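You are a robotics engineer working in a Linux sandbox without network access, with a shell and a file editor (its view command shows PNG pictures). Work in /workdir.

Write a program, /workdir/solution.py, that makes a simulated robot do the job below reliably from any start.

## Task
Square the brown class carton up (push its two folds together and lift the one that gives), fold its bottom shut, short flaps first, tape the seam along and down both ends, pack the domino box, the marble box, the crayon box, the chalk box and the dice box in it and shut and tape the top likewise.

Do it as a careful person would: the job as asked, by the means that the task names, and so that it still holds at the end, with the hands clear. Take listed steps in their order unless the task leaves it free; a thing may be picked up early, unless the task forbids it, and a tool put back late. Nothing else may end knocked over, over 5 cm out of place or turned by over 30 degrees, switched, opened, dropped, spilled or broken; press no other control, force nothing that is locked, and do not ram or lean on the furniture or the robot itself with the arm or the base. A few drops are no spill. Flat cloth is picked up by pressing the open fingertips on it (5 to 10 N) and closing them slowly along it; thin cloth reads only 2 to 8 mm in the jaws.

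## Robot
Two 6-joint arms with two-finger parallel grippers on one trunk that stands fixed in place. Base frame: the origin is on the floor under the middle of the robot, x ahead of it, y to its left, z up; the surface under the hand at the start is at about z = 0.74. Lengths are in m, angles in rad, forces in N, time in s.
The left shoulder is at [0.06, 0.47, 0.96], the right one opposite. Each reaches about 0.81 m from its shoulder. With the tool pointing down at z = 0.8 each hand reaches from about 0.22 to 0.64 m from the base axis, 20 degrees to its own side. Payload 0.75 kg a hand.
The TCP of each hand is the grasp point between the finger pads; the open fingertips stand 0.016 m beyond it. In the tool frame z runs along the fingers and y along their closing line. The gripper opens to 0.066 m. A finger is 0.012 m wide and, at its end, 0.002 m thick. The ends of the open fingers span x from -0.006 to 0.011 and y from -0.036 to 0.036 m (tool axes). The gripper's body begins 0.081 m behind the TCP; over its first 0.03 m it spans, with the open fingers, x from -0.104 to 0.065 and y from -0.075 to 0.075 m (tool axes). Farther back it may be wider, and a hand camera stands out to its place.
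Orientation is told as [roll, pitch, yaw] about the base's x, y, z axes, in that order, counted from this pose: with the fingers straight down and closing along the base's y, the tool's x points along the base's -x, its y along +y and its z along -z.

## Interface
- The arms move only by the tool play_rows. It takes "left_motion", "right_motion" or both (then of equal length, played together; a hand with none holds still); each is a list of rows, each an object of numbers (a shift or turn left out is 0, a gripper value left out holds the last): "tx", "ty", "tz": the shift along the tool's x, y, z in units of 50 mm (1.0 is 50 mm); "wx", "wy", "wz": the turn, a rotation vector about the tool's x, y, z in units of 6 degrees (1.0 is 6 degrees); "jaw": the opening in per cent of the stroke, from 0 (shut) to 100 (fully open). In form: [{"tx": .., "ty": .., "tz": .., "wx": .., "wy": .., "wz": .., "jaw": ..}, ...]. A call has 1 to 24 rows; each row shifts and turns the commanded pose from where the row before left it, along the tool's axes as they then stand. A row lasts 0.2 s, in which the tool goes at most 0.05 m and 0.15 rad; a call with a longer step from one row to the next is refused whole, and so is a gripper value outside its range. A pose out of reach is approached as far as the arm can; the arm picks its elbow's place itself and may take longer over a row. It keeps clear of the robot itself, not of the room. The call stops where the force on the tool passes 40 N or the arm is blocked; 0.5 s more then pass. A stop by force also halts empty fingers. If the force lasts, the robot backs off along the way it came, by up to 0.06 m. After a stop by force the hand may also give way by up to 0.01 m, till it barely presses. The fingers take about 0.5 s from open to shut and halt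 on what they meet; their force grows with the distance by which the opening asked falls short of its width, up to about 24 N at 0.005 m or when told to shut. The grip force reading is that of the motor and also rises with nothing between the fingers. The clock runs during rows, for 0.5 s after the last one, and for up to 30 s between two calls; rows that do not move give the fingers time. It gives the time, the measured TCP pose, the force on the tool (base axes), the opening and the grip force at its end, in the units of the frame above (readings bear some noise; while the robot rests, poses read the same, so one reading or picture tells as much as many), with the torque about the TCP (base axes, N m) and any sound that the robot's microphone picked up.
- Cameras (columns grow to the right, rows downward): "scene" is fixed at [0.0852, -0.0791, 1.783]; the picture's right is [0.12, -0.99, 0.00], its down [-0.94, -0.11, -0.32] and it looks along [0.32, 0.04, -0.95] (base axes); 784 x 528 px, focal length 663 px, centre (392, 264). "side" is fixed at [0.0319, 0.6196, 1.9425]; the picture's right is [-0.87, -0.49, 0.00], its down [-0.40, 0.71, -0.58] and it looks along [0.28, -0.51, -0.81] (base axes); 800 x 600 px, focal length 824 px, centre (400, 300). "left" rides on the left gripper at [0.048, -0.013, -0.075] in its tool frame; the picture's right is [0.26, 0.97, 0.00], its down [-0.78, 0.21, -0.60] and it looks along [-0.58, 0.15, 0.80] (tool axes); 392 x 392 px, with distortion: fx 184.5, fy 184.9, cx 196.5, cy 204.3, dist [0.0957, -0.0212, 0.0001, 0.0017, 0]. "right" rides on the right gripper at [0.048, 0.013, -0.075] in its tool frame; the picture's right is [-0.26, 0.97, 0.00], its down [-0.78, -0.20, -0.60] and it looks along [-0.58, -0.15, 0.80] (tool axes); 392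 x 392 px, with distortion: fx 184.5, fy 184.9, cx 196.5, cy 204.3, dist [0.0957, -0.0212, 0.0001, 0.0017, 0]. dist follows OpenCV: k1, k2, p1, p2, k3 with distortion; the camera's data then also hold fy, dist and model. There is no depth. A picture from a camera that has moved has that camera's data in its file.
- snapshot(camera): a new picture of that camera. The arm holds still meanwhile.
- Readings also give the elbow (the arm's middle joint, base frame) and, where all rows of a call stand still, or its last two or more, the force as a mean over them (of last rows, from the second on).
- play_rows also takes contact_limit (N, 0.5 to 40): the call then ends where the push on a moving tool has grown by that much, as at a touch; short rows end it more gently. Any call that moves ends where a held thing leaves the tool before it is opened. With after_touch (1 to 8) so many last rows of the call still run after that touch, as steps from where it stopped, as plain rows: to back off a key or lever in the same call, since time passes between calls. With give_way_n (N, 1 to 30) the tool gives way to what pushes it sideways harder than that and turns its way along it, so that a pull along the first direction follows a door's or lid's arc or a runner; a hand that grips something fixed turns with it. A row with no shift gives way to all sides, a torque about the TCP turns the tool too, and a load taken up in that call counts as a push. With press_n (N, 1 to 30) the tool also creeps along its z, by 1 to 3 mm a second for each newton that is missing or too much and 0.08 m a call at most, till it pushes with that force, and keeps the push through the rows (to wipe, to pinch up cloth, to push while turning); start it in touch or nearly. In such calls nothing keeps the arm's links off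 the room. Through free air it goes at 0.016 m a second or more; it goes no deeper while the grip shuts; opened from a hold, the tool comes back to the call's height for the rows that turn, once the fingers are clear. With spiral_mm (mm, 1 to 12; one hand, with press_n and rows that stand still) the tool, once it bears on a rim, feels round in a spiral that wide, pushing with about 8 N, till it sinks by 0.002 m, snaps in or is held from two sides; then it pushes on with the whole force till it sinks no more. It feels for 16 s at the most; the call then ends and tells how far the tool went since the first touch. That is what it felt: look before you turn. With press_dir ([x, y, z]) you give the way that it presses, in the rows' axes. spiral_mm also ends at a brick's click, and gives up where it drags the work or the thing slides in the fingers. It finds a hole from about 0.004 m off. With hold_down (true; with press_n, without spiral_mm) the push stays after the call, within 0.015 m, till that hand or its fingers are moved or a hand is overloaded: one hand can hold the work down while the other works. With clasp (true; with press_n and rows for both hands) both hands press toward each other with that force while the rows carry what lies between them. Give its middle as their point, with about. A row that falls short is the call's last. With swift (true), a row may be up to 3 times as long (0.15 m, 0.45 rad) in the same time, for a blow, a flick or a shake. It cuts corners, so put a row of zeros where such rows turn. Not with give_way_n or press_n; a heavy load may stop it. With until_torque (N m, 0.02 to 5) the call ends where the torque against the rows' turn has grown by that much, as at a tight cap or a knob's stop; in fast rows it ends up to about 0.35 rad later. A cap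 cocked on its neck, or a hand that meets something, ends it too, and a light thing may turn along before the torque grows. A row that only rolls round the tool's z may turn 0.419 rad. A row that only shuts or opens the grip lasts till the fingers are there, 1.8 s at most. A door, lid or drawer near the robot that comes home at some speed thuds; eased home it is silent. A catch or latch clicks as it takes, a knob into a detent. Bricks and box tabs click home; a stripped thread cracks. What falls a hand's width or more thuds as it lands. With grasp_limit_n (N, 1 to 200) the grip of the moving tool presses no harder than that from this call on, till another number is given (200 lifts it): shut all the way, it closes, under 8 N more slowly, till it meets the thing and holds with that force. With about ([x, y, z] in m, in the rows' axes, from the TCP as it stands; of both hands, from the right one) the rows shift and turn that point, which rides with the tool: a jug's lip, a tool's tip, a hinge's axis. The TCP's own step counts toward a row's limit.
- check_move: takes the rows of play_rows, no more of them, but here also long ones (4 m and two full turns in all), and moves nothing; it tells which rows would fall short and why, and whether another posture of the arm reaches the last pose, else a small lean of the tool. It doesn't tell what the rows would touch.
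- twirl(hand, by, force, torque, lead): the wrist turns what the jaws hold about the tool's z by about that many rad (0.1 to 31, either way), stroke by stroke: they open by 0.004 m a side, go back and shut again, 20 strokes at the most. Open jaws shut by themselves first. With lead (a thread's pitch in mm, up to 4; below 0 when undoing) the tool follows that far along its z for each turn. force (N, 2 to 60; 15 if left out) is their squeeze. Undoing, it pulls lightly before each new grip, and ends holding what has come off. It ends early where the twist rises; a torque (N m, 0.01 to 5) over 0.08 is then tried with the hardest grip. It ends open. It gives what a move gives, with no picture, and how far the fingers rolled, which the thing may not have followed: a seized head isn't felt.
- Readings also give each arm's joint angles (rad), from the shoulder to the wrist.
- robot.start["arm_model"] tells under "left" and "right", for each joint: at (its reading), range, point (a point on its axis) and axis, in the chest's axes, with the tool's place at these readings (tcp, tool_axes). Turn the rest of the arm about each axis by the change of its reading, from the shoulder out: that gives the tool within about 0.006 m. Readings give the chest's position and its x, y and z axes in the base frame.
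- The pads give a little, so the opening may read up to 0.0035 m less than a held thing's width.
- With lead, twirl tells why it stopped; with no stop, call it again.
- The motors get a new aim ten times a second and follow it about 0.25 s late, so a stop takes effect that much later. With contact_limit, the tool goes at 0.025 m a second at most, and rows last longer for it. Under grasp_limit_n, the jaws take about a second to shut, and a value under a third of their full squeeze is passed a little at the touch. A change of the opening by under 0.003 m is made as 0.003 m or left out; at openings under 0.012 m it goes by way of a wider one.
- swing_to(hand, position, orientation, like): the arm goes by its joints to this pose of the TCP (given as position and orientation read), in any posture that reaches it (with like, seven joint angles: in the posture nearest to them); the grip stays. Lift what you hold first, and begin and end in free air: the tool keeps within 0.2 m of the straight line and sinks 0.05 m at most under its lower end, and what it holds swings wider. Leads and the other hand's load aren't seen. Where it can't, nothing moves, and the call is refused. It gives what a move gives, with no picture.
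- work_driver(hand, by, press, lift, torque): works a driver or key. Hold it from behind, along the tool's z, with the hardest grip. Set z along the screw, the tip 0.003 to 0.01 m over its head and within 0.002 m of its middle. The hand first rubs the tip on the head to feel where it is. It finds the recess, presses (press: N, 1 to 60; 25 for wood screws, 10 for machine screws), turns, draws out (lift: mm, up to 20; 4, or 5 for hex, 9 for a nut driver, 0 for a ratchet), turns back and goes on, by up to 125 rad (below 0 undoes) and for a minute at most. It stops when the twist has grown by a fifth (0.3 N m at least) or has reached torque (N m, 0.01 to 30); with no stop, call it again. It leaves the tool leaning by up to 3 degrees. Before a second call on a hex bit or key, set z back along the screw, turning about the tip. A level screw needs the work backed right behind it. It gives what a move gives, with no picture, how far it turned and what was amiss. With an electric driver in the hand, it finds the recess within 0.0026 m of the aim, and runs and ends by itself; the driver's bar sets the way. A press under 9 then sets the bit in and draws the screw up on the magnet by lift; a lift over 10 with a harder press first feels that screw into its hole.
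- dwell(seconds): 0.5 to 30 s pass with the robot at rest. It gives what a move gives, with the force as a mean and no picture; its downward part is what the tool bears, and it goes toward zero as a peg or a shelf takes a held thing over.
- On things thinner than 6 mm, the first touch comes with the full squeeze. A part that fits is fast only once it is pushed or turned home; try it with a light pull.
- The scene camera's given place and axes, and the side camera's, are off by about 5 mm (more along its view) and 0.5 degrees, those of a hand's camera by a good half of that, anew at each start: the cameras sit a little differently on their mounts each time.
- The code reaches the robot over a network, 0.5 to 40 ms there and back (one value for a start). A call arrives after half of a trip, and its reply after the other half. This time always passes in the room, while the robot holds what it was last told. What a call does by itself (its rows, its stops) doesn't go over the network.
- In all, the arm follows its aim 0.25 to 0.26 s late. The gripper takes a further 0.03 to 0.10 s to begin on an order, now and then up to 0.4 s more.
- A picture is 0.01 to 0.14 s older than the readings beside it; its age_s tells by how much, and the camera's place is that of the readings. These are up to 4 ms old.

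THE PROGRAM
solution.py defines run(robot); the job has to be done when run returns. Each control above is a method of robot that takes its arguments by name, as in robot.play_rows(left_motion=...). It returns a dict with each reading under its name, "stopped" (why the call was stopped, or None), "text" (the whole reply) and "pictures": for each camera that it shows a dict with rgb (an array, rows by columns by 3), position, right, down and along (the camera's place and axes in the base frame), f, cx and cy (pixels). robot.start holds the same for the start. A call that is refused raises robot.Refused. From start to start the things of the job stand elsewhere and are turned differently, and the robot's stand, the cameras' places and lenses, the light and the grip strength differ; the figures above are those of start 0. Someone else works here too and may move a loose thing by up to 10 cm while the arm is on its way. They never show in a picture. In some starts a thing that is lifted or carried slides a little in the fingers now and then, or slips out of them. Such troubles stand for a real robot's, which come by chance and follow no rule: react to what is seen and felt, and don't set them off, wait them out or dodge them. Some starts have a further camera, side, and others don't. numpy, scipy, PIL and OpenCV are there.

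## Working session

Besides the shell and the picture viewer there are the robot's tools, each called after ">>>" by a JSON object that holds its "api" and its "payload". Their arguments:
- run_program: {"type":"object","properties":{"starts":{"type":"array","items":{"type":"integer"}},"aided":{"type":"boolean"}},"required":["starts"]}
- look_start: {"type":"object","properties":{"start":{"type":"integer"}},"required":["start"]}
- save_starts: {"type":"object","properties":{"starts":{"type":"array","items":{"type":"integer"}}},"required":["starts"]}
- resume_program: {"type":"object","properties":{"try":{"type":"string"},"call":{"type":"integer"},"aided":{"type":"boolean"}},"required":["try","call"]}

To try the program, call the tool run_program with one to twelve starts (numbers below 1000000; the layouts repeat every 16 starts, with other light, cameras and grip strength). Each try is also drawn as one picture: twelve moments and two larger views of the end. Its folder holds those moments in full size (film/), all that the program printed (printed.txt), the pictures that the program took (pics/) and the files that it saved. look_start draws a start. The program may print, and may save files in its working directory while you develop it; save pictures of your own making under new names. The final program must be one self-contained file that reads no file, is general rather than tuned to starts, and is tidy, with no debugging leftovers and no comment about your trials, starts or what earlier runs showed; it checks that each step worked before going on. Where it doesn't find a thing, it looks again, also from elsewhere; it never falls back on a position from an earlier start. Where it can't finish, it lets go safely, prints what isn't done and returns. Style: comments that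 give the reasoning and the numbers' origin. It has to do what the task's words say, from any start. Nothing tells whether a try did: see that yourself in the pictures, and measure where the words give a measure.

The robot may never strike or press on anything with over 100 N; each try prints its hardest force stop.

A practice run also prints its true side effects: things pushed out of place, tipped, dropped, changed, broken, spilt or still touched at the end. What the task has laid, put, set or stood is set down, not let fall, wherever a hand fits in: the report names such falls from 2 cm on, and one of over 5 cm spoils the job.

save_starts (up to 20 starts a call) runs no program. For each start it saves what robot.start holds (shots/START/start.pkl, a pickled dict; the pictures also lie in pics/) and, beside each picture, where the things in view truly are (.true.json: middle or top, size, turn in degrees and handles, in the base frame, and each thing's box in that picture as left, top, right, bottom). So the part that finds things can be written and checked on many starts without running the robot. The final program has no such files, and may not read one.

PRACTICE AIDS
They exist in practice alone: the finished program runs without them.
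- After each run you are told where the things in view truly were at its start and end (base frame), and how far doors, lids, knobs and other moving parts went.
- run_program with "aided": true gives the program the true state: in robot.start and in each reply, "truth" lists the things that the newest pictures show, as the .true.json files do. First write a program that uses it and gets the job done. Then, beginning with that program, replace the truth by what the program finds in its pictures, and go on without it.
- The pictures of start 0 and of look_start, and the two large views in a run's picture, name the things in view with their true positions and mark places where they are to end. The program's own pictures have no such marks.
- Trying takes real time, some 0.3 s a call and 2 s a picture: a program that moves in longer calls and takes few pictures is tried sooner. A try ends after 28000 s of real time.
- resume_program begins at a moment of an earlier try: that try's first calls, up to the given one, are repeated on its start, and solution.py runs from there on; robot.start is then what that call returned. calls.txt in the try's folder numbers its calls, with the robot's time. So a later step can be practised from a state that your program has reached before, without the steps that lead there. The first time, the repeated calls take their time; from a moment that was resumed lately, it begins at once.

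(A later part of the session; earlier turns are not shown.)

```bash
cd /workdir && wc -l src/*.py dev/*.py && cat src/00_head.py src/10_arms.py
```

```text
     9 src/00_head.py
   325 src/10_arms.py
   146 src/20_things.py
   100 src/30_poses.py
   130 src/35_tape.py
   406 src/40_job.py
   115 dev/bot.py
    11 dev/build.py
    15 dev/cam.py
   323 dev/core.py
    31 dev/dry.py
    41 dev/dry2.py
     9 dev/ed.py
    45 dev/gun.py
    50 dev/kin.py
     6 dev/lk.py
    17 dev/mont.py
    14 dev/park_test.py
    15 dev/pk.py
    23 dev/st.py
    26 dev/t1.py
    18 dev/t2.py
    24 dev/t3.py
    14 dev/t4.py
    20 dev/t5.py
   145 dev/tail.py
     4 dev/vs.py
  2082 total
"""Square up a carton, shut and tape its bottom, pack five boxes in it, and shut and tape its top."""
import itertools
from dataclasses import dataclass, field, replace

import cv2
import numpy as np
from scipy.optimize import least_squares
from scipy.spatial.transform import Rotation

# ---------------------------------------------------------------- geometry
# Lengths are in m and angles in degrees, except for joints (rad). A pose is (TCP, tool axes as columns).
X, Y, Z = np.eye(3)
HANDS = ('left', 'right')
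TABLE = 0.74
TIP = 0.016          # the fingertips stand this far beyond the TCP
STROKE = 0.066       # the widest opening


class Snag(Exception):
    """A step cannot be planned or did not go as planned."""


def sin(deg):
    return np.sin(np.radians(deg))


def cos(deg):
    return np.cos(np.radians(deg))


def unit(v):
    return np.asarray(v, float) / np.linalg.norm(v)


def way(deg):
    """The level direction at this bearing from the base's x."""
    return np.array([cos(deg), sin(deg), 0.0])


def bearing(v):
    return np.degrees(np.arctan2(v[1], v[0]))


def level(v):
    return np.array([v[0], v[1], 0.0])


def near_angle(deg, ref, period=360):
    return ref + (deg - ref + period / 2) % period - period / 2


def turn(axis, deg):
    k = np.cross(np.eye(3), unit(axis))
    return np.eye(3) + sin(deg) * k + (1 - cos(deg)) * k @ k


def lean(toward, deg):
    """The tool's z when the hand's body leans this way from upright."""
    return -Z * cos(deg) - unit(toward) * sin(deg)


def frame(z, x):
    """Tool axes with this z, and x (the hand camera's side) as near to the given way as can be."""
    z = unit(z)
    x = unit(x - z * (z @ x))
    return np.column_stack([x, np.cross(z, x), z])


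def tip_at(point, axes, side=0.0):
    """The pose that puts a fingertip, `side` from the middle along the tool's y, at this point."""
    return point - axes[:, 2] * TIP - axes[:, 1] * side, axes


def shifted(pose, by):
    return pose[0] + by, pose[1]


def backed(pose, by):
    return shifted(pose, -by * pose[1][:, 2])


def between(a, b, part):
    twist = Rotation.from_matrix(a[1].T @ b[1]).as_rotvec()
    return a[0] + (b[0] - a[0]) * part, a[1] @ Rotation.from_rotvec(twist * part).as_matrix()


def rows_needed(a, b, step):
    """A row turns by 4 rad for each metre of its step, and stays under the robot's limit of 0.15 rad."""
    angle = np.arccos(np.clip((np.trace(a[1].T @ b[1]) - 1) / 2, -1, 1))
    return int(max(1, np.ceil(np.linalg.norm(b[0] - a[0]) / step), np.ceil(angle / np.clip(4 * step, 0.05, 0.14))))


# ---------------------------------------------------------------- the arm's kinematics
# Link lengths and joint ranges as robot.start["arm_model"] gives them; the third of the seven joints is fixed.
SHOULDER = {'left': np.array([0.06, 0.47, 0.96]), 'right': np.array([0.06, -0.47, 0.96])}
MIRROR = {'left': -1.0, 'right': 1.0}
ELBOW = np.array([0.06, 0.0, 0.3])
UPPER_ARM, FOREARM, WRIST_TO_TCP = np.linalg.norm(ELBOW), 0.3, 0.2
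ELBOW_SET = np.arctan2(ELBOW[0], ELBOW[2])
JOINT_LOW = np.array([-3.054, -1.815, 0.035, -3.054, -1.8326, -3.054])
JOINT_HIGH = np.array([3.054, 1.2217, 3.1067, 3.054, 2.199, 3.054])
TOOL_IN_WRIST = np.array([[0, 0, 1.0], [0, 1, 0], [-1, 0, 0]])
TOOL_DOWN = np.diag([-1.0, 1, -1])


def spin(axis, rad):
    c, s, i, j = np.cos(rad), np.sin(rad), (axis + 1) % 3, (axis + 2) % 3
    m = np.eye(3)
    m[i, i], m[i, j], m[j, i], m[j, j] = c, -s, s, c
    return m


def forward(hand, q):
    s = MIRROR[hand]
    upper = spin(2, s * q[0]) @ spin(1, q[1])
    fore = upper @ spin(1, q[2] - np.pi / 2)
    axes = fore @ spin(0, s * q[3]) @ spin(1, q[4]) @ spin(0, s * q[5]) @ TOOL_IN_WRIST
    return SHOULDER[hand] + upper @ ELBOW + fore[:, 0] * FOREARM + axes[:, 2] * WRIST_TO_TCP, axes


def inverse(hand, pose, near=None):
    """The joints for a pose, whatever their ranges, or None. Without `near` the wrist is not flipped over."""
    s, d = MIRROR[hand], pose[0] - pose[1][:, 2] * WRIST_TO_TCP - SHOULDER[hand]
    far = np.linalg.norm(d)
    if not 0.05 < far < UPPER_ARM + FOREARM - 0.001:
        return None
    yaw = np.arctan2(d[1], d[0])
    pitch = np.arctan2(np.hypot(d[0], d[1]), d[2]) - ELBOW_SET - np.arccos(
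        (UPPER_ARM ** 2 + far ** 2 - FOREARM ** 2) / (2 * UPPER_ARM * far))
    bend = np.pi + ELBOW_SET - np.arccos((UPPER_ARM ** 2 + FOREARM ** 2 - far ** 2) / (2 * UPPER_ARM * FOREARM))
    m = (spin(2, yaw) @ spin(1, pitch + bend - np.pi / 2)).T @ pose[1] @ TOOL_IN_WRIST.T
    both = [np.array([s * yaw, pitch, bend, s * np.arctan2(k * m[1, 0], -k * m[2, 0]),
                      k * np.arccos(np.clip(m[0, 0], -1, 1)), s * np.arctan2(k * m[0, 1], k * m[0, 2])]) for k in (1, -1)]
    if near is None:
        return both[0]
    return min((near_angle(q, near, 2 * np.pi) for q in both), key=lambda q: np.abs(q - near).sum())


def reach(hand, poses):
    """The room (m) that is left to the arm along these poses: to full stretch, to being folded up against its
    own shoulder and to the joints' ends (0.1 rad counts as 0.02 m). Below zero, it cannot do them."""
    room, q = 1.0, None
    for pose in poses:
        far = np.linalg.norm(pose[0] - pose[1][:, 2] * WRIST_TO_TCP - SHOULDER[hand])
        room = min(room, 0.602 - far, far - 0.19)
        q = inverse(hand, pose, q)
        if q is not None:
            room = min(room, 0.2 * min((q - JOINT_LOW).min(), (JOINT_HIGH - q).min(), abs(q[4]) - 0.25))
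    return room


def hand_points(pose, opening):
    """Points on the hull of the gripper: fingers, rail, both cameras and wrist housing (sizes from its data sheet)."""
    w, rail = opening / 2, 0.075
    finger = [(x * back / 0.08, w + 0.002 + 0.45 * back, TIP - back) for back in (0, 0.015, 0.03, 0.045, 0.06, 0.08) for x in (-0.018, 0.018)]
    half = finger + [(0.025, rail, -0.083), (-0.025, rail, -0.083), (0.025, rail, -0.11), (-0.025, rail, -0.11),
                     (0.062, 0.02, -0.072), (0.062, 0.02, -0.11), (-0.06, 0.022, -0.085), (-0.104, 0.022, -0.088),
                     (-0.104, 0.022, -0.125), (0.03, 0.03, -0.16), (-0.03, 0.03, -0.16), (0.03, 0.03, -0.22), (-0.03, 0.03, -0.22)]
    return pose[0] + np.vstack([half, np.multiply(half, (1, -1, 1))]) @ pose[1].T


class Arms:
    """Moves the two arms. The joints are soft, so each hand has an aim (where the tool is to be) and a bias
    (how far beyond the aim the motors are sent), which grows with what the readings show to be missing."""

    def __init__(self, robot):
        self.robot, self.reply, self.sounds = robot, robot.start, []
        self.sent, self.aim, self.bias = {}, {}, {}
        self.jaw = {hand: 100 for hand in HANDS}
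        for hand in HANDS:
            self.sent[hand] = self.pose(hand)
            self.yield_up(hand)

    def pose(self, hand):
        axes = Rotation.from_euler('xyz', self.reply[hand + '_orientation']).as_matrix() @ TOOL_DOWN
        return np.array(self.reply[hand + '_position']), axes

    def joints(self, hand):
        return np.array(self.reply[hand + '_joint angles'])[[0, 1, 3, 4, 5, 6]]

    def force(self, hand):
        return np.array(self.reply[hand + '_contact_force'])

    def width(self, hand):
        return self.reply[hand + '_grip_width']

    def missing(self, hand):
        return self.aim[hand][0] - self.pose(hand)[0]

    def call(self, name, **arguments):
        reply = getattr(self.robot, name)(**arguments)
        if 'left_position' in reply:
            self.reply = reply
        for line in reply['text'].splitlines():
            if line.startswith('heard:'):
                self.sounds += [word.strip() for word in line[len('heard:'):].split(',')]
        return reply

    def wait(self, seconds):
        self.call('dwell', seconds=seconds)

    def yield_up(self, hand):
        """Aim at where the tool is: the next move takes the load off it."""
        self.aim[hand], self.bias[hand] = self.pose(hand), (np.zeros(3), np.eye(3))

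    def command(self, hand, pose):
        """The pose with the bias on it, or with as much of the bias as the arm can reach."""
        shift, twist = self.bias[hand]
        full = pose[0] + shift, twist @ pose[1]
        for part in (1, 0.75, 0.5, 0.25, 0):
            wanted = between(pose, full, part)
            if inverse(hand, wanted) is not None:
                return wanted
        raise Snag(f'the {hand} arm does not reach {pose[0].round(2)}')

    def follow(self, paths, jaws=None, step=0.03, **options):
        """Take each hand through its poses (the same number for both), in straight lines of `step` a row."""
        rows, last = {hand: [] for hand in paths}, dict(self.sent)
        for poses in zip(*paths.values()):
            goals = {hand: self.command(hand, pose) for hand, pose in zip(paths, poses)}
            count = max(rows_needed(last[hand], goal, step) for hand, goal in goals.items())
            for hand, goal in goals.items():
                rows[hand] += [between(last[hand], goal, (i + 1) / count) for i in range(count)]
                last[hand] = goal
        for first in range(0, len(next(iter(rows.values()))), 24):
            self.play({hand: rows[hand][first:first + 24] for hand in paths}, jaws or {}, options)
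        for hand in paths:
            self.aim[hand] = paths[hand][-1]

    def play(self, rows, jaws, options):
        motions, ends = {}, {}
        for hand, poses in rows.items():
            motion = motions[hand + '_motion'] = []
            for (p0, r0), (p1, r1) in zip([self.sent[hand]] + poses, poses):
                twist = Rotation.from_matrix(r0.T @ r1).as_rotvec(degrees=True) / 6
                motion.append(dict(zip(('tx', 'ty', 'tz', 'wx', 'wy', 'wz'), map(float, [*r0.T @ (p1 - p0) / 0.05, *twist]))))
            if hand in jaws:
                motion[0]['jaw'] = self.jaw[hand] = float(jaws[hand])
            ends[hand] = poses[-1]
        reply = self.call('play_rows', **motions, **options)
        self.sent.update(ends)
        short = [hand for hand in rows if hand + ' hand out of reach' in reply['text']]
        if reply['stopped'] or short:
            # The robot then counts on from where the tool is; after a stop by force it does so for both hands.
            for hand in HANDS if 'force' in (reply['stopped'] or '') else short or rows:
                self.sent[hand] = self.pose(hand)
                self.yield_up(hand)
            raise Snag(reply['stopped'] or f'the {short[0]} arm fell short of its pose')

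    def go(self, hand, pose, jaw=None, **options):
        self.follow({hand: [pose]}, None if jaw is None else {hand: jaw}, **options)

    def shift(self, hand, by, **options):
        self.go(hand, shifted(self.aim[hand], by), **options)

    def grip(self, jaws):
        self.follow({hand: [self.aim[hand]] for hand in jaws}, jaws)

    def let_go(self, jaws):
        """Take the load off first, or the hands would spring away as the fingers open."""
        for hand in jaws:
            self.yield_up(hand)
        self.follow({hand: [self.aim[hand]] for hand in jaws}, step=0.01)
        self.grip(jaws)

    def correct(self, hand, free=None, gain=0.8, limit=0.045):
        """Add what is missing to the bias, but not along `free`, the way in which the hand bears on something."""
        shift, twist = self.bias[hand]
        error = self.missing(hand)
        if free is not None:
            error = error - free * (free @ error)
        shift = shift + gain * error
        off = Rotation.from_matrix(self.aim[hand][1] @ self.pose(hand)[1].T).as_rotvec()
        twist = (Rotation.from_rotvec(gain * off) * Rotation.from_matrix(twist)).as_rotvec()
        self.bias[hand] = (shift * min(1, limit / (np.linalg.norm(shift) + 1e-9)),
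                           Rotation.from_rotvec(twist * min(1, 0.12 / (np.linalg.norm(twist) + 1e-9))).as_matrix())
        return np.linalg.norm(error)

    def settle(self, *hands, tolerance=0.003, rounds=4, free=None, limit=0.045):
        """Creep onto the aim. Returns how far the worse hand still is from it."""
        for done in range(rounds + 1):
            before = dict(self.bias)
            error = max([self.correct(hand, free, limit=limit) for hand in hands])
            if error < tolerance or done == rounds:
                self.bias = before
                return error
            self.follow({hand: [self.aim[hand]] for hand in hands}, step=0.01)

    def track(self, poses_at, values, pieces=1, step=0.012, free=None, limit=0.045):
        """Follow {hand: pose} = poses_at(value) through the values under load, correcting after each piece."""
        for piece in np.array_split(np.asarray(values, float), pieces):
            poses = [poses_at(value) for value in piece]
            self.follow({hand: [p[hand] for p in poses] for hand in poses[0]}, step=step)
            for hand in poses[0]:
                self.correct(hand, free, limit=limit)

    def press(self, hand, newtons, limit=0.055):
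        """Send the hand on downward until it reads this force; a stretched arm gives about 2 mm a newton."""
        for _ in range(7):
            lack = newtons - self.force(hand)[2]
            shift, twist = self.bias[hand]
            if lack < 1 or shift[2] <= -limit:
                return
            self.bias[hand] = shift - Z * min(0.0018 * lack, 0.012), twist
            self.go(hand, self.aim[hand], step=0.006)

    def touch_down(self, *hands):
        """Sink onto what is just below. Friction in the joints is steady on the way, so a rise in force is the touch."""
        self.follow({hand: [shifted(self.aim[hand], -0.006 * Z)] for hand in hands}, step=0.006)
        free = {hand: self.force(hand)[2] for hand in hands}
        for _ in range(12):
            sinking = [hand for hand in hands if self.force(hand)[2] - free[hand] < 3]
            if not sinking:
                return
            self.follow({hand: [shifted(self.aim[hand], -0.003 * Z)] for hand in sinking})
        raise Snag('nothing was felt under the hand')

    def travel(self, goals, jaws=None, step=0.045):
        """Through free air, joint by joint (which keeps to the joints' ranges), never below the straight line."""
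        paths = {}
        for hand, goal in goals.items():
            self.bias[hand] = np.zeros(3), np.eye(3)
            start, end = inverse(hand, self.sent[hand], self.joints(hand)), inverse(hand, goal)
            if end is None:
                raise Snag(f'the {hand} arm does not reach {goal[0].round(2)}')
            paths[hand] = (self.joints(hand) if start is None else start), end
        count = int(np.ceil(max(np.abs(b - a).max() for a, b in paths.values()) / 0.11)) + 1
        for hand, (start, end) in paths.items():
            paths[hand] = []
            for part in np.arange(1, count + 1) / count:
                pose = forward(hand, start + (end - start) * part)
                raised = shifted(pose, Z * max(0, between(self.sent[hand], goals[hand], part)[0][2] - pose[0][2]))
                paths[hand].append(raised if reach(hand, [raised]) > 0 else pose)
        self.follow(paths, jaws, step)
```

```bash
cd /workdir && cat src/20_things.py src/30_poses.py src/35_tape.py
```

```text
# ---------------------------------------------------------------- the things of the job
# The carton, between the middles of its walls; its flaps are a little shorter than half its width.
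LENGTH, WIDTH, WALL, FLAP = 0.243, 0.174, 0.101, 0.083
RIM_ON_FLAPS = TABLE + FLAP + WALL + 0.003     # height of the upper hinges while it stands on its lower flaps
RIM_ON_BOTTOM = TABLE + WALL + 0.005           # and while it stands on its shut bottom
ENDS, SIDES = ('left', 'right'), ('near', 'far')
BOXES = {'domino': (0.115, 0.05, 0.036), 'marble': (0.075, 0.054, 0.038), 'crayon': (0.095, 0.055, 0.028),
         'chalk': (0.088, 0.052, 0.026), 'dice': (0.07, 0.044, 0.032)}
BOARD = (0.24, 0.26, 0.009)


@dataclass
class Block:
    """Something that stands on the table; `top` is the middle of its top face."""
    top: np.ndarray
    yaw: float
    length: float
    width: float

    def distance(self, points):
        local = (points - self.top) @ turn(Z, self.yaw)
        out = np.column_stack([np.abs(local[:, :2]) - (self.length / 2, self.width / 2), local[:, 2]])
        return (np.linalg.norm(np.maximum(out, 0), axis=1) + np.minimum(out.max(axis=1), 0)).min()


# The work stays between the deck that the arms stand on and the distance at which they no longer reach the table.
BOUNDS = {'deck': Block(np.array([0.0, 0.0, 0.835]), 0, 0.4, 2), 'beyond': Block(np.array([0.84, 0.0, 1.1]), 0, 0.4, 2)}


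def outline(corners, count=10):
    """Points along the edges of a polygon."""
    corners = np.asarray(corners)
    return np.concatenate(np.linspace(corners, np.roll(corners, 1, axis=0), count, endpoint=False))


@dataclass
class Blank:
    """The carton as it lies: flat, or opened to a tube by `corner`. `middle` is the middle of the long wall on
    the table, u runs along that wall to the right fold, and `ahead` from the bottom flaps to the top flaps."""
    middle: np.ndarray
    yaw: float
    corner: float = 0.0

    @property
    def u(self):
        return way(self.yaw)

    @property
    def ahead(self):
        return way(self.yaw + 90)

    def at(self, u, ahead=0.0, z=0.0):
        return self.middle + u * self.u + ahead * self.ahead + Z * (TABLE + z)

    def footprint(self):
        left, right, deep = -LENGTH / 2, LENGTH / 2 + WIDTH, WALL / 2 + FLAP
        return outline([self.at(left, -deep), self.at(right, -deep), self.at(right, deep), self.at(left, deep)], 16)


@dataclass
class Carton:
    """The carton as it stands. u runs from its left end to its right end, n from its near side to its far side.
    `flaps` holds how far each upper flap leans in from upright."""
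    middle: np.ndarray
    yaw: float
    rim: float
    corner: float = 90.0
    flaps: dict = field(default_factory=lambda: dict.fromkeys(ENDS + SIDES, 0.0))

    @property
    def u(self):
        return way(self.yaw)

    @property
    def n(self):
        return way(self.yaw + 90)

    def at(self, u, n=0.0, z=0.0):
        return self.middle + u * self.u + n * self.n + Z * (self.rim + z)

    def hinge(self, wall):
        """The middle of a flap's hinge, the way out of the carton there and the hinge's direction."""
        across, sign = way(self.yaw + self.corner), 1 if wall in ('right', 'far') else -1
        if wall in ENDS:      # the short flaps hang a card's thickness lower, to go under the long ones
            return self.at(sign * LENGTH / 2, z=-0.004), sign * np.cross(across, Z), across
        return self.at(0) + sign * WIDTH / 2 * across, sign * self.n, self.u

    def on_flap(self, wall, angle, radius, along=0.0, off=0.0):
        """A point of a flap bent in by `angle`, lifted off its outer face by `off`."""
        hinge, out, axis = self.hinge(wall)
        return hinge + along * axis + radius * (Z * cos(angle) - out * sin(angle)) + off * (out * cos(angle) + Z * sin(angle))

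    def corners(self):
        across = WIDTH / 2 * way(self.yaw + self.corner)
        return np.array([self.at(u * LENGTH / 2) + n * across for u, n in ((-1, -1), (1, -1), (1, 1), (-1, 1))])

    def footprint(self):
        return outline(self.corners() + Z * (TABLE - self.rim))

    def toward(self, goal, part):
        def mix(a, b):
            return a + part * (b - a)
        return Carton(mix(self.middle, goal.middle), mix(self.yaw, goal.yaw), mix(self.rim, goal.rim),
                      mix(self.corner, goal.corner), {wall: mix(self.flaps[wall], goal.flaps[wall]) for wall in goal.flaps})

    def nearby(self, reach=0.06, swing=20):
        """This carton at places around its own, the nearest first."""
        shifts, turns = np.arange(-reach, reach + 0.001, 0.01), np.arange(-swing, swing + 1, 5)
        grid = sorted(itertools.product(shifts, shifts, turns), key=lambda g: np.hypot(g[0], g[1]) + abs(g[2]) / 500)
        return (replace(self, middle=self.middle + (x, y, 0), yaw=self.yaw + yaw) for x, y, yaw in grid)


# The tape gun in its own axes (along the handle to the head, to the reel's side, across), from its roller's middle.
GUN_HANDLE, GUN_REEL = np.array([-0.235, 0.034, 0.0]), np.array([-0.117, 0.06, 0.0])
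GUN_THICK, REEL_RADIUS, ROLLER_RADIUS = 0.058, 0.053, 0.013
# The hand takes the handle close behind the reel, leaning back so that its body clears the reel.
GUN_GRIP, GUN_GRIP_AXES = GUN_HANDLE + (0.038, 0.0, -0.01), frame(lean(-X, 46), X)


@dataclass
class Gun:
    """The tape gun as it lies on its side."""
    handle: np.ndarray
    yaw: float

    def pose(self):
        return self.handle - turn(Z, self.yaw) @ GUN_HANDLE, turn(Z, self.yaw)

    def blocks(self):
        roller, axes = self.pose()
        top = Z * GUN_THICK / 2
        return {'gun': Block(roller + axes @ (-0.145, 0.02, 0) + top, self.yaw, 0.31, 0.05),
                'reel': Block(roller + axes @ GUN_REEL + top, self.yaw, 1.8 * REEL_RADIUS, 2 * REEL_RADIUS)}


def holding(gun_pose):
    """The pose of the hand that holds the gun in this pose."""
    return gun_pose[0] + gun_pose[1] @ GUN_GRIP, gun_pose[1] @ GUN_GRIP_AXES


def held(hand_pose):
    """The pose of the gun that the hand holds in this pose."""
    axes = hand_pose[1] @ GUN_GRIP_AXES.T
    return hand_pose[0] - axes @ GUN_GRIP, axes


# ---------------------------------------------------------------- where the hands go
PARKED = {'left': (np.array([0.22, 0.55, 1.12]), TOOL_DOWN), 'right': (np.array([0.22, -0.62, 1.12]), TOOL_DOWN)}
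ROOM = 0.025         # room that is enough, in reach and around things: more than the arms' and cameras' errors
FINGER = STROKE / 2


def roomiest(options, room, what, enough=ROOM, least=0.0):
    """The first option that leaves enough room, or else the one that leaves most."""
    best, most = None, least
    for option in options:
        found = room(option, most)
        if found >= enough:
            return option
        if found > most:
            best, most = option, found
    if best is None:
        raise Snag(f'there is no room to {what}')
    return best


def least_of(rooms, floor):
    """The least of some rooms, which are worked out only while the result can still beat `floor`."""
    least = np.inf
    for room in rooms:
        least = min(least, room)
        if least <= floor:
            break
    return least


def stop_pose(blank, ahead, corner=0):
    """Shut fingers on the table at the left fold. As the wall there rises they climb it and lean back, so that
    the hand clears both the wall and the goods behind it."""
    climb = np.clip((corner - 30) / 35, 0, 1)
    z = 0.055 * climb
    point = blank.at(-LENGTH / 2 - 0.012 + z * cos(corner) / sin(max(corner, 30)), ahead, z)
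    return tip_at(point, frame(lean(-blank.u, 20 + 28 * climb), -blank.ahead))


def lifter_pose(blank, corner, radius=WIDTH):
    """Open fingers side by side at the right fold, which rises on an arc as the carton opens to `corner`."""
    point = blank.at(LENGTH / 2 + radius * cos(corner) + 0.018, z=radius * sin(corner))
    return tip_at(point, frame(lean(blank.u, 15), blank.u))


def pinch_pose(carton, side, along, tilt, angle):
    """Fingers astride a long flap that stands at `angle`, the hand tilted in its plane toward the right end."""
    point = carton.on_flap(side, angle, FLAP - 0.02, along)
    up = unit(point - carton.on_flap(side, angle, 0, along))
    return point, frame(-up * cos(tilt) - carton.u * sin(tilt), -carton.u)


def haul_poses(carton):
    """Each hand holds a long flap at the corner that is nearest to its own shoulder."""
    return {'left': pinch_pose(carton, 'far', -0.09, -40, carton.flaps['far']),
            'right': pinch_pose(carton, 'near', 0.085, 5, carton.flaps['near'])}


def end_pusher_pose(carton, end, angle):
    """The fingertips of the hand of that end behind its short flap."""
    body = lean(-carton.u, 40) if end == 'left' else lean(carton.u, 5)
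    return tip_at(carton.on_flap(end, angle, 0.062, off=0.007), frame(body, -carton.u))


def span_pose(carton, z):
    """Open fingers that hold both short flaps down, leaning out of the way of the far flap and the left hand."""
    axes = frame(-Z - 0.4 * carton.u + 0.27 * carton.n, -carton.n)
    return tip_at(carton.at(-0.052, -0.005, z), axes, FINGER * np.sign(axes[:, 1] @ -carton.u))


def folder_pose(carton, angle):
    """The left hand's hold on the far flap, tilted so far that the hand passes the left end as it folds the flap."""
    return pinch_pose(carton, 'far', -0.095, -50, angle)


def side_pusher_pose(carton, angle):
    """One open finger behind the near flap; the other passes over it and comes down on the far flap."""
    axes = turn(carton.u, 25 * np.clip(1 - angle / 85, 0, 1)) @ frame(lean(carton.u, 10), -carton.u)
    # While the flap is upright the push is level and tends to shove the carton, so it acts near the free edge.
    radius = np.interp(angle, (0, 35, 85), (0.066, 0.074, WIDTH / 2 - FINGER + 0.002))
    return tip_at(carton.on_flap('near', angle, radius, 0.015, 0.004), axes, FINGER * np.sign(axes[:, 1] @ -carton.n))


def straddle_pose(carton):
    """One finger on each long flap, with the seam between them, at the left end and leaning away from the gun."""
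    return tip_at(carton.at(-0.075, z=0.001), frame(lean(-carton.u, 45), -carton.u))


def anchor_pose(carton, angle=90, radius=0.025, along=-0.025):
    """Shut fingers on the far flap, leaning away from the seam so that the other hand or the gun passes."""
    out = unit(carton.n - 0.7 * carton.u)
    return tip_at(carton.on_flap('far', angle, radius, along, 0.001), frame(lean(out, 48), carton.n))


def gun_pose(carton, place, tilt):
    """The gun upright with its roller at place = (u, n, z), the handle raised by `tilt` from the left end."""
    along = carton.u * cos(tilt) - Z * sin(tilt)
    return carton.at(*place), np.column_stack([along, np.cross(-carton.n, along), -carton.n])


# ---------------------------------------------------------------- taping
@dataclass(frozen=True)
class Face:
    """A face of the carton that takes tape, in the carton's (u, n, z). The tilt is one at which the roller alone
    touches it; the squeeze is how far the soft arm has to be sent into it to press the tape on with some 5 N."""
    origin: np.ndarray
    along: np.ndarray
    out: np.ndarray
    tilt: float
    squeeze: float

    def place(self, along, side, off):
        return self.origin + along * self.along + side * Y + (ROLLER_RADIUS + off) * self.out


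FACES = {'right': Face(LENGTH / 2 * X, Z, X, 103, 0.034), 'top': Face(np.zeros(3), X, Z, 62, 0.022),
         'left': Face(-LENGTH / 2 * X, Z, -X, 34, 0.016)}
RIP_EVERY = 0.02       # the reel is heard each time that this much tape has been laid on the seam
SEARCH = (0, 0.01, -0.01, 0.02, -0.02, 0.03, -0.03)


class Taper:
    """Rolls tape onto the seam. The roller is 0.2 m from the fingers and so up to 0.02 m from where it is read,
    while the tape takes only within 0.01 m of the seam. So it goes by ear: the reel rips only while tape is laid."""

    def __init__(self, arms, carton):
        self.arms, self.carton = arms, carton
        self.place, self.tilt = np.array([0.07, 0, 0.1]), FACES['top'].tilt       # where the roller is sent
        self.side = 0.0          # how far beside the seam the roller reads when it is on it
        self.level = 0.0         # and how high it reads when it is on the top
        self.sag = np.zeros(3)
        arms.travel({'right': holding(gun_pose(carton, self.place, self.tilt))})
        self.move([(np.array([0.07, 0, 0.075]), self.tilt)])
        self.sag = Z * (self.place - self.read())[2]

    def read(self):
        return (held(self.arms.pose('right'))[0] - self.carton.at(0)) @ turn(Z, self.carton.yaw)

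    def move(self, stations, step=0.012):
        """Send the roller on straight lines through these (place, tilt)."""
        poses = []
        for place, tilt in stations:
            for part in np.linspace(0, 1, 2 + int(abs(tilt - self.tilt) / 8))[1:]:
                poses.append(holding(gun_pose(self.carton, self.place + part * (place - self.place), self.tilt + part * (tilt - self.tilt))))
            self.place, self.tilt = place, tilt
        self.arms.follow({'right': poses}, step=step)

    def rips(self):
        count, self.arms.sounds = self.arms.sounds.count('rip'), []
        return count

    def press_on(self, face, along, side, hover, via=()):
        goal = face.place(along, side, hover) + self.level * Z
        self.move([(place + self.sag, tilt) for place, tilt in [*via, (goal, face.tilt)]], step=0.02)
        self.rips()
        for done in range(14):
            error = goal - self.read()
            error -= face.out * (error @ face.out)
            lack = face.squeeze - (self.read() + self.sag - self.place) @ face.out
            if lack < 0.003:
                return
            # It first gets over its place, for once it bears on the card it no longer slides sideways.
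            inward = min(lack, 0.014) if done > 2 or np.linalg.norm(error) < 0.004 else 0
            self.move([(self.place + 0.7 * error - inward * face.out, face.tilt)])
        raise Snag('the roller does not meet the carton')

    def lift(self, face, by=0.012):
        self.move([(self.place + (face.squeeze + by) * face.out, face.tilt)])

    def roll(self, face, end, side):
        """Roll toward `end`. Yields where the roller is after each step, and whether it has run off an edge."""
        forth, track = np.sign(end - self.read() @ face.along) * face.along, [self.read()] * 2
        while (end * face.along - track[-1]) @ forth > 0:
            if (self.place - self.sag - track[-1]) @ forth > 0.05:
                raise Snag('the roller is caught')
            self.move([(self.place + 0.008 * forth + 0.5 * (side - track[-1][1]) * Y, face.tilt)])
            track.append(self.read())
            yield (track[-1] + track[-2]) @ face.along / 2, (track[-3] - track[-1]) @ face.out > 0.007

    def top(self, start, end, hover=0.015, via=()):
        """Tape the top from `start` to `end` or to its edge. Where the reel falls silent the roller has left the seam:
        it goes back to the last rip and tries beside its track. Returns the place of the last rip."""
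        face, last, misses = FACES['top'], start, 0
        for _ in range(16):
            side = self.side + SEARCH[misses]
            self.press_on(face, last, side, hover, via)
            self.level, hover, via = self.read()[2] - ROLLER_RADIUS, 0.015, ()
            heard, whole = self.rips() > 0, True
            for at, off_edge in self.roll(face, end, side):
                gap, ripped = abs(at - last), self.rips() > 0
                note('   top', at, self.read(), side, ripped, off_edge, self.arms.force('right'))
                if ripped and gap < 1.6 * RIP_EVERY:
                    heard, last = True, at
                elif off_edge:
                    break
                # From the last rip to the edge and over it there is more way than between two rips.
                elif ripped or gap > (1.5 if abs(at) < 0.095 else 2.3) * RIP_EVERY:
                    whole = False
                    break
            self.lift(face, 0.02)
            if heard:
                self.side, misses = side, 0
                if whole:
                    return last
            misses += 1
            if misses == len(SEARCH):
                break
        raise Snag('the tape does not take on the seam')

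    def end(self, name, downward, via):
        """Tape the upper 6 cm of an end wall, which is three rips."""
        face = FACES[name]
        for offset in SEARCH:
            start, stop = (-0.008, -0.07) if downward else (-0.058, 0.002)
            self.press_on(face, start, self.side + offset, 0.02, via)
            count = self.rips()
            note('   on', name, self.read(), count, self.arms.force('right'))
            for at, off_edge in self.roll(face, stop + self.level, self.side + offset):
                count += self.rips()
                note('   end', at, self.read(), self.side + offset, count, off_edge, self.arms.force('right'))
                if count >= 3 or off_edge:
                    break
            self.lift(face)
            if count >= 3:
                return
            # Away from the wall the blade cuts the tape, and the next try starts afresh from below.
            downward, via = False, [(face.place(-0.02, self.side, 0.07), face.tilt)]
        raise Snag(f'the tape does not take on the {name} end')
```

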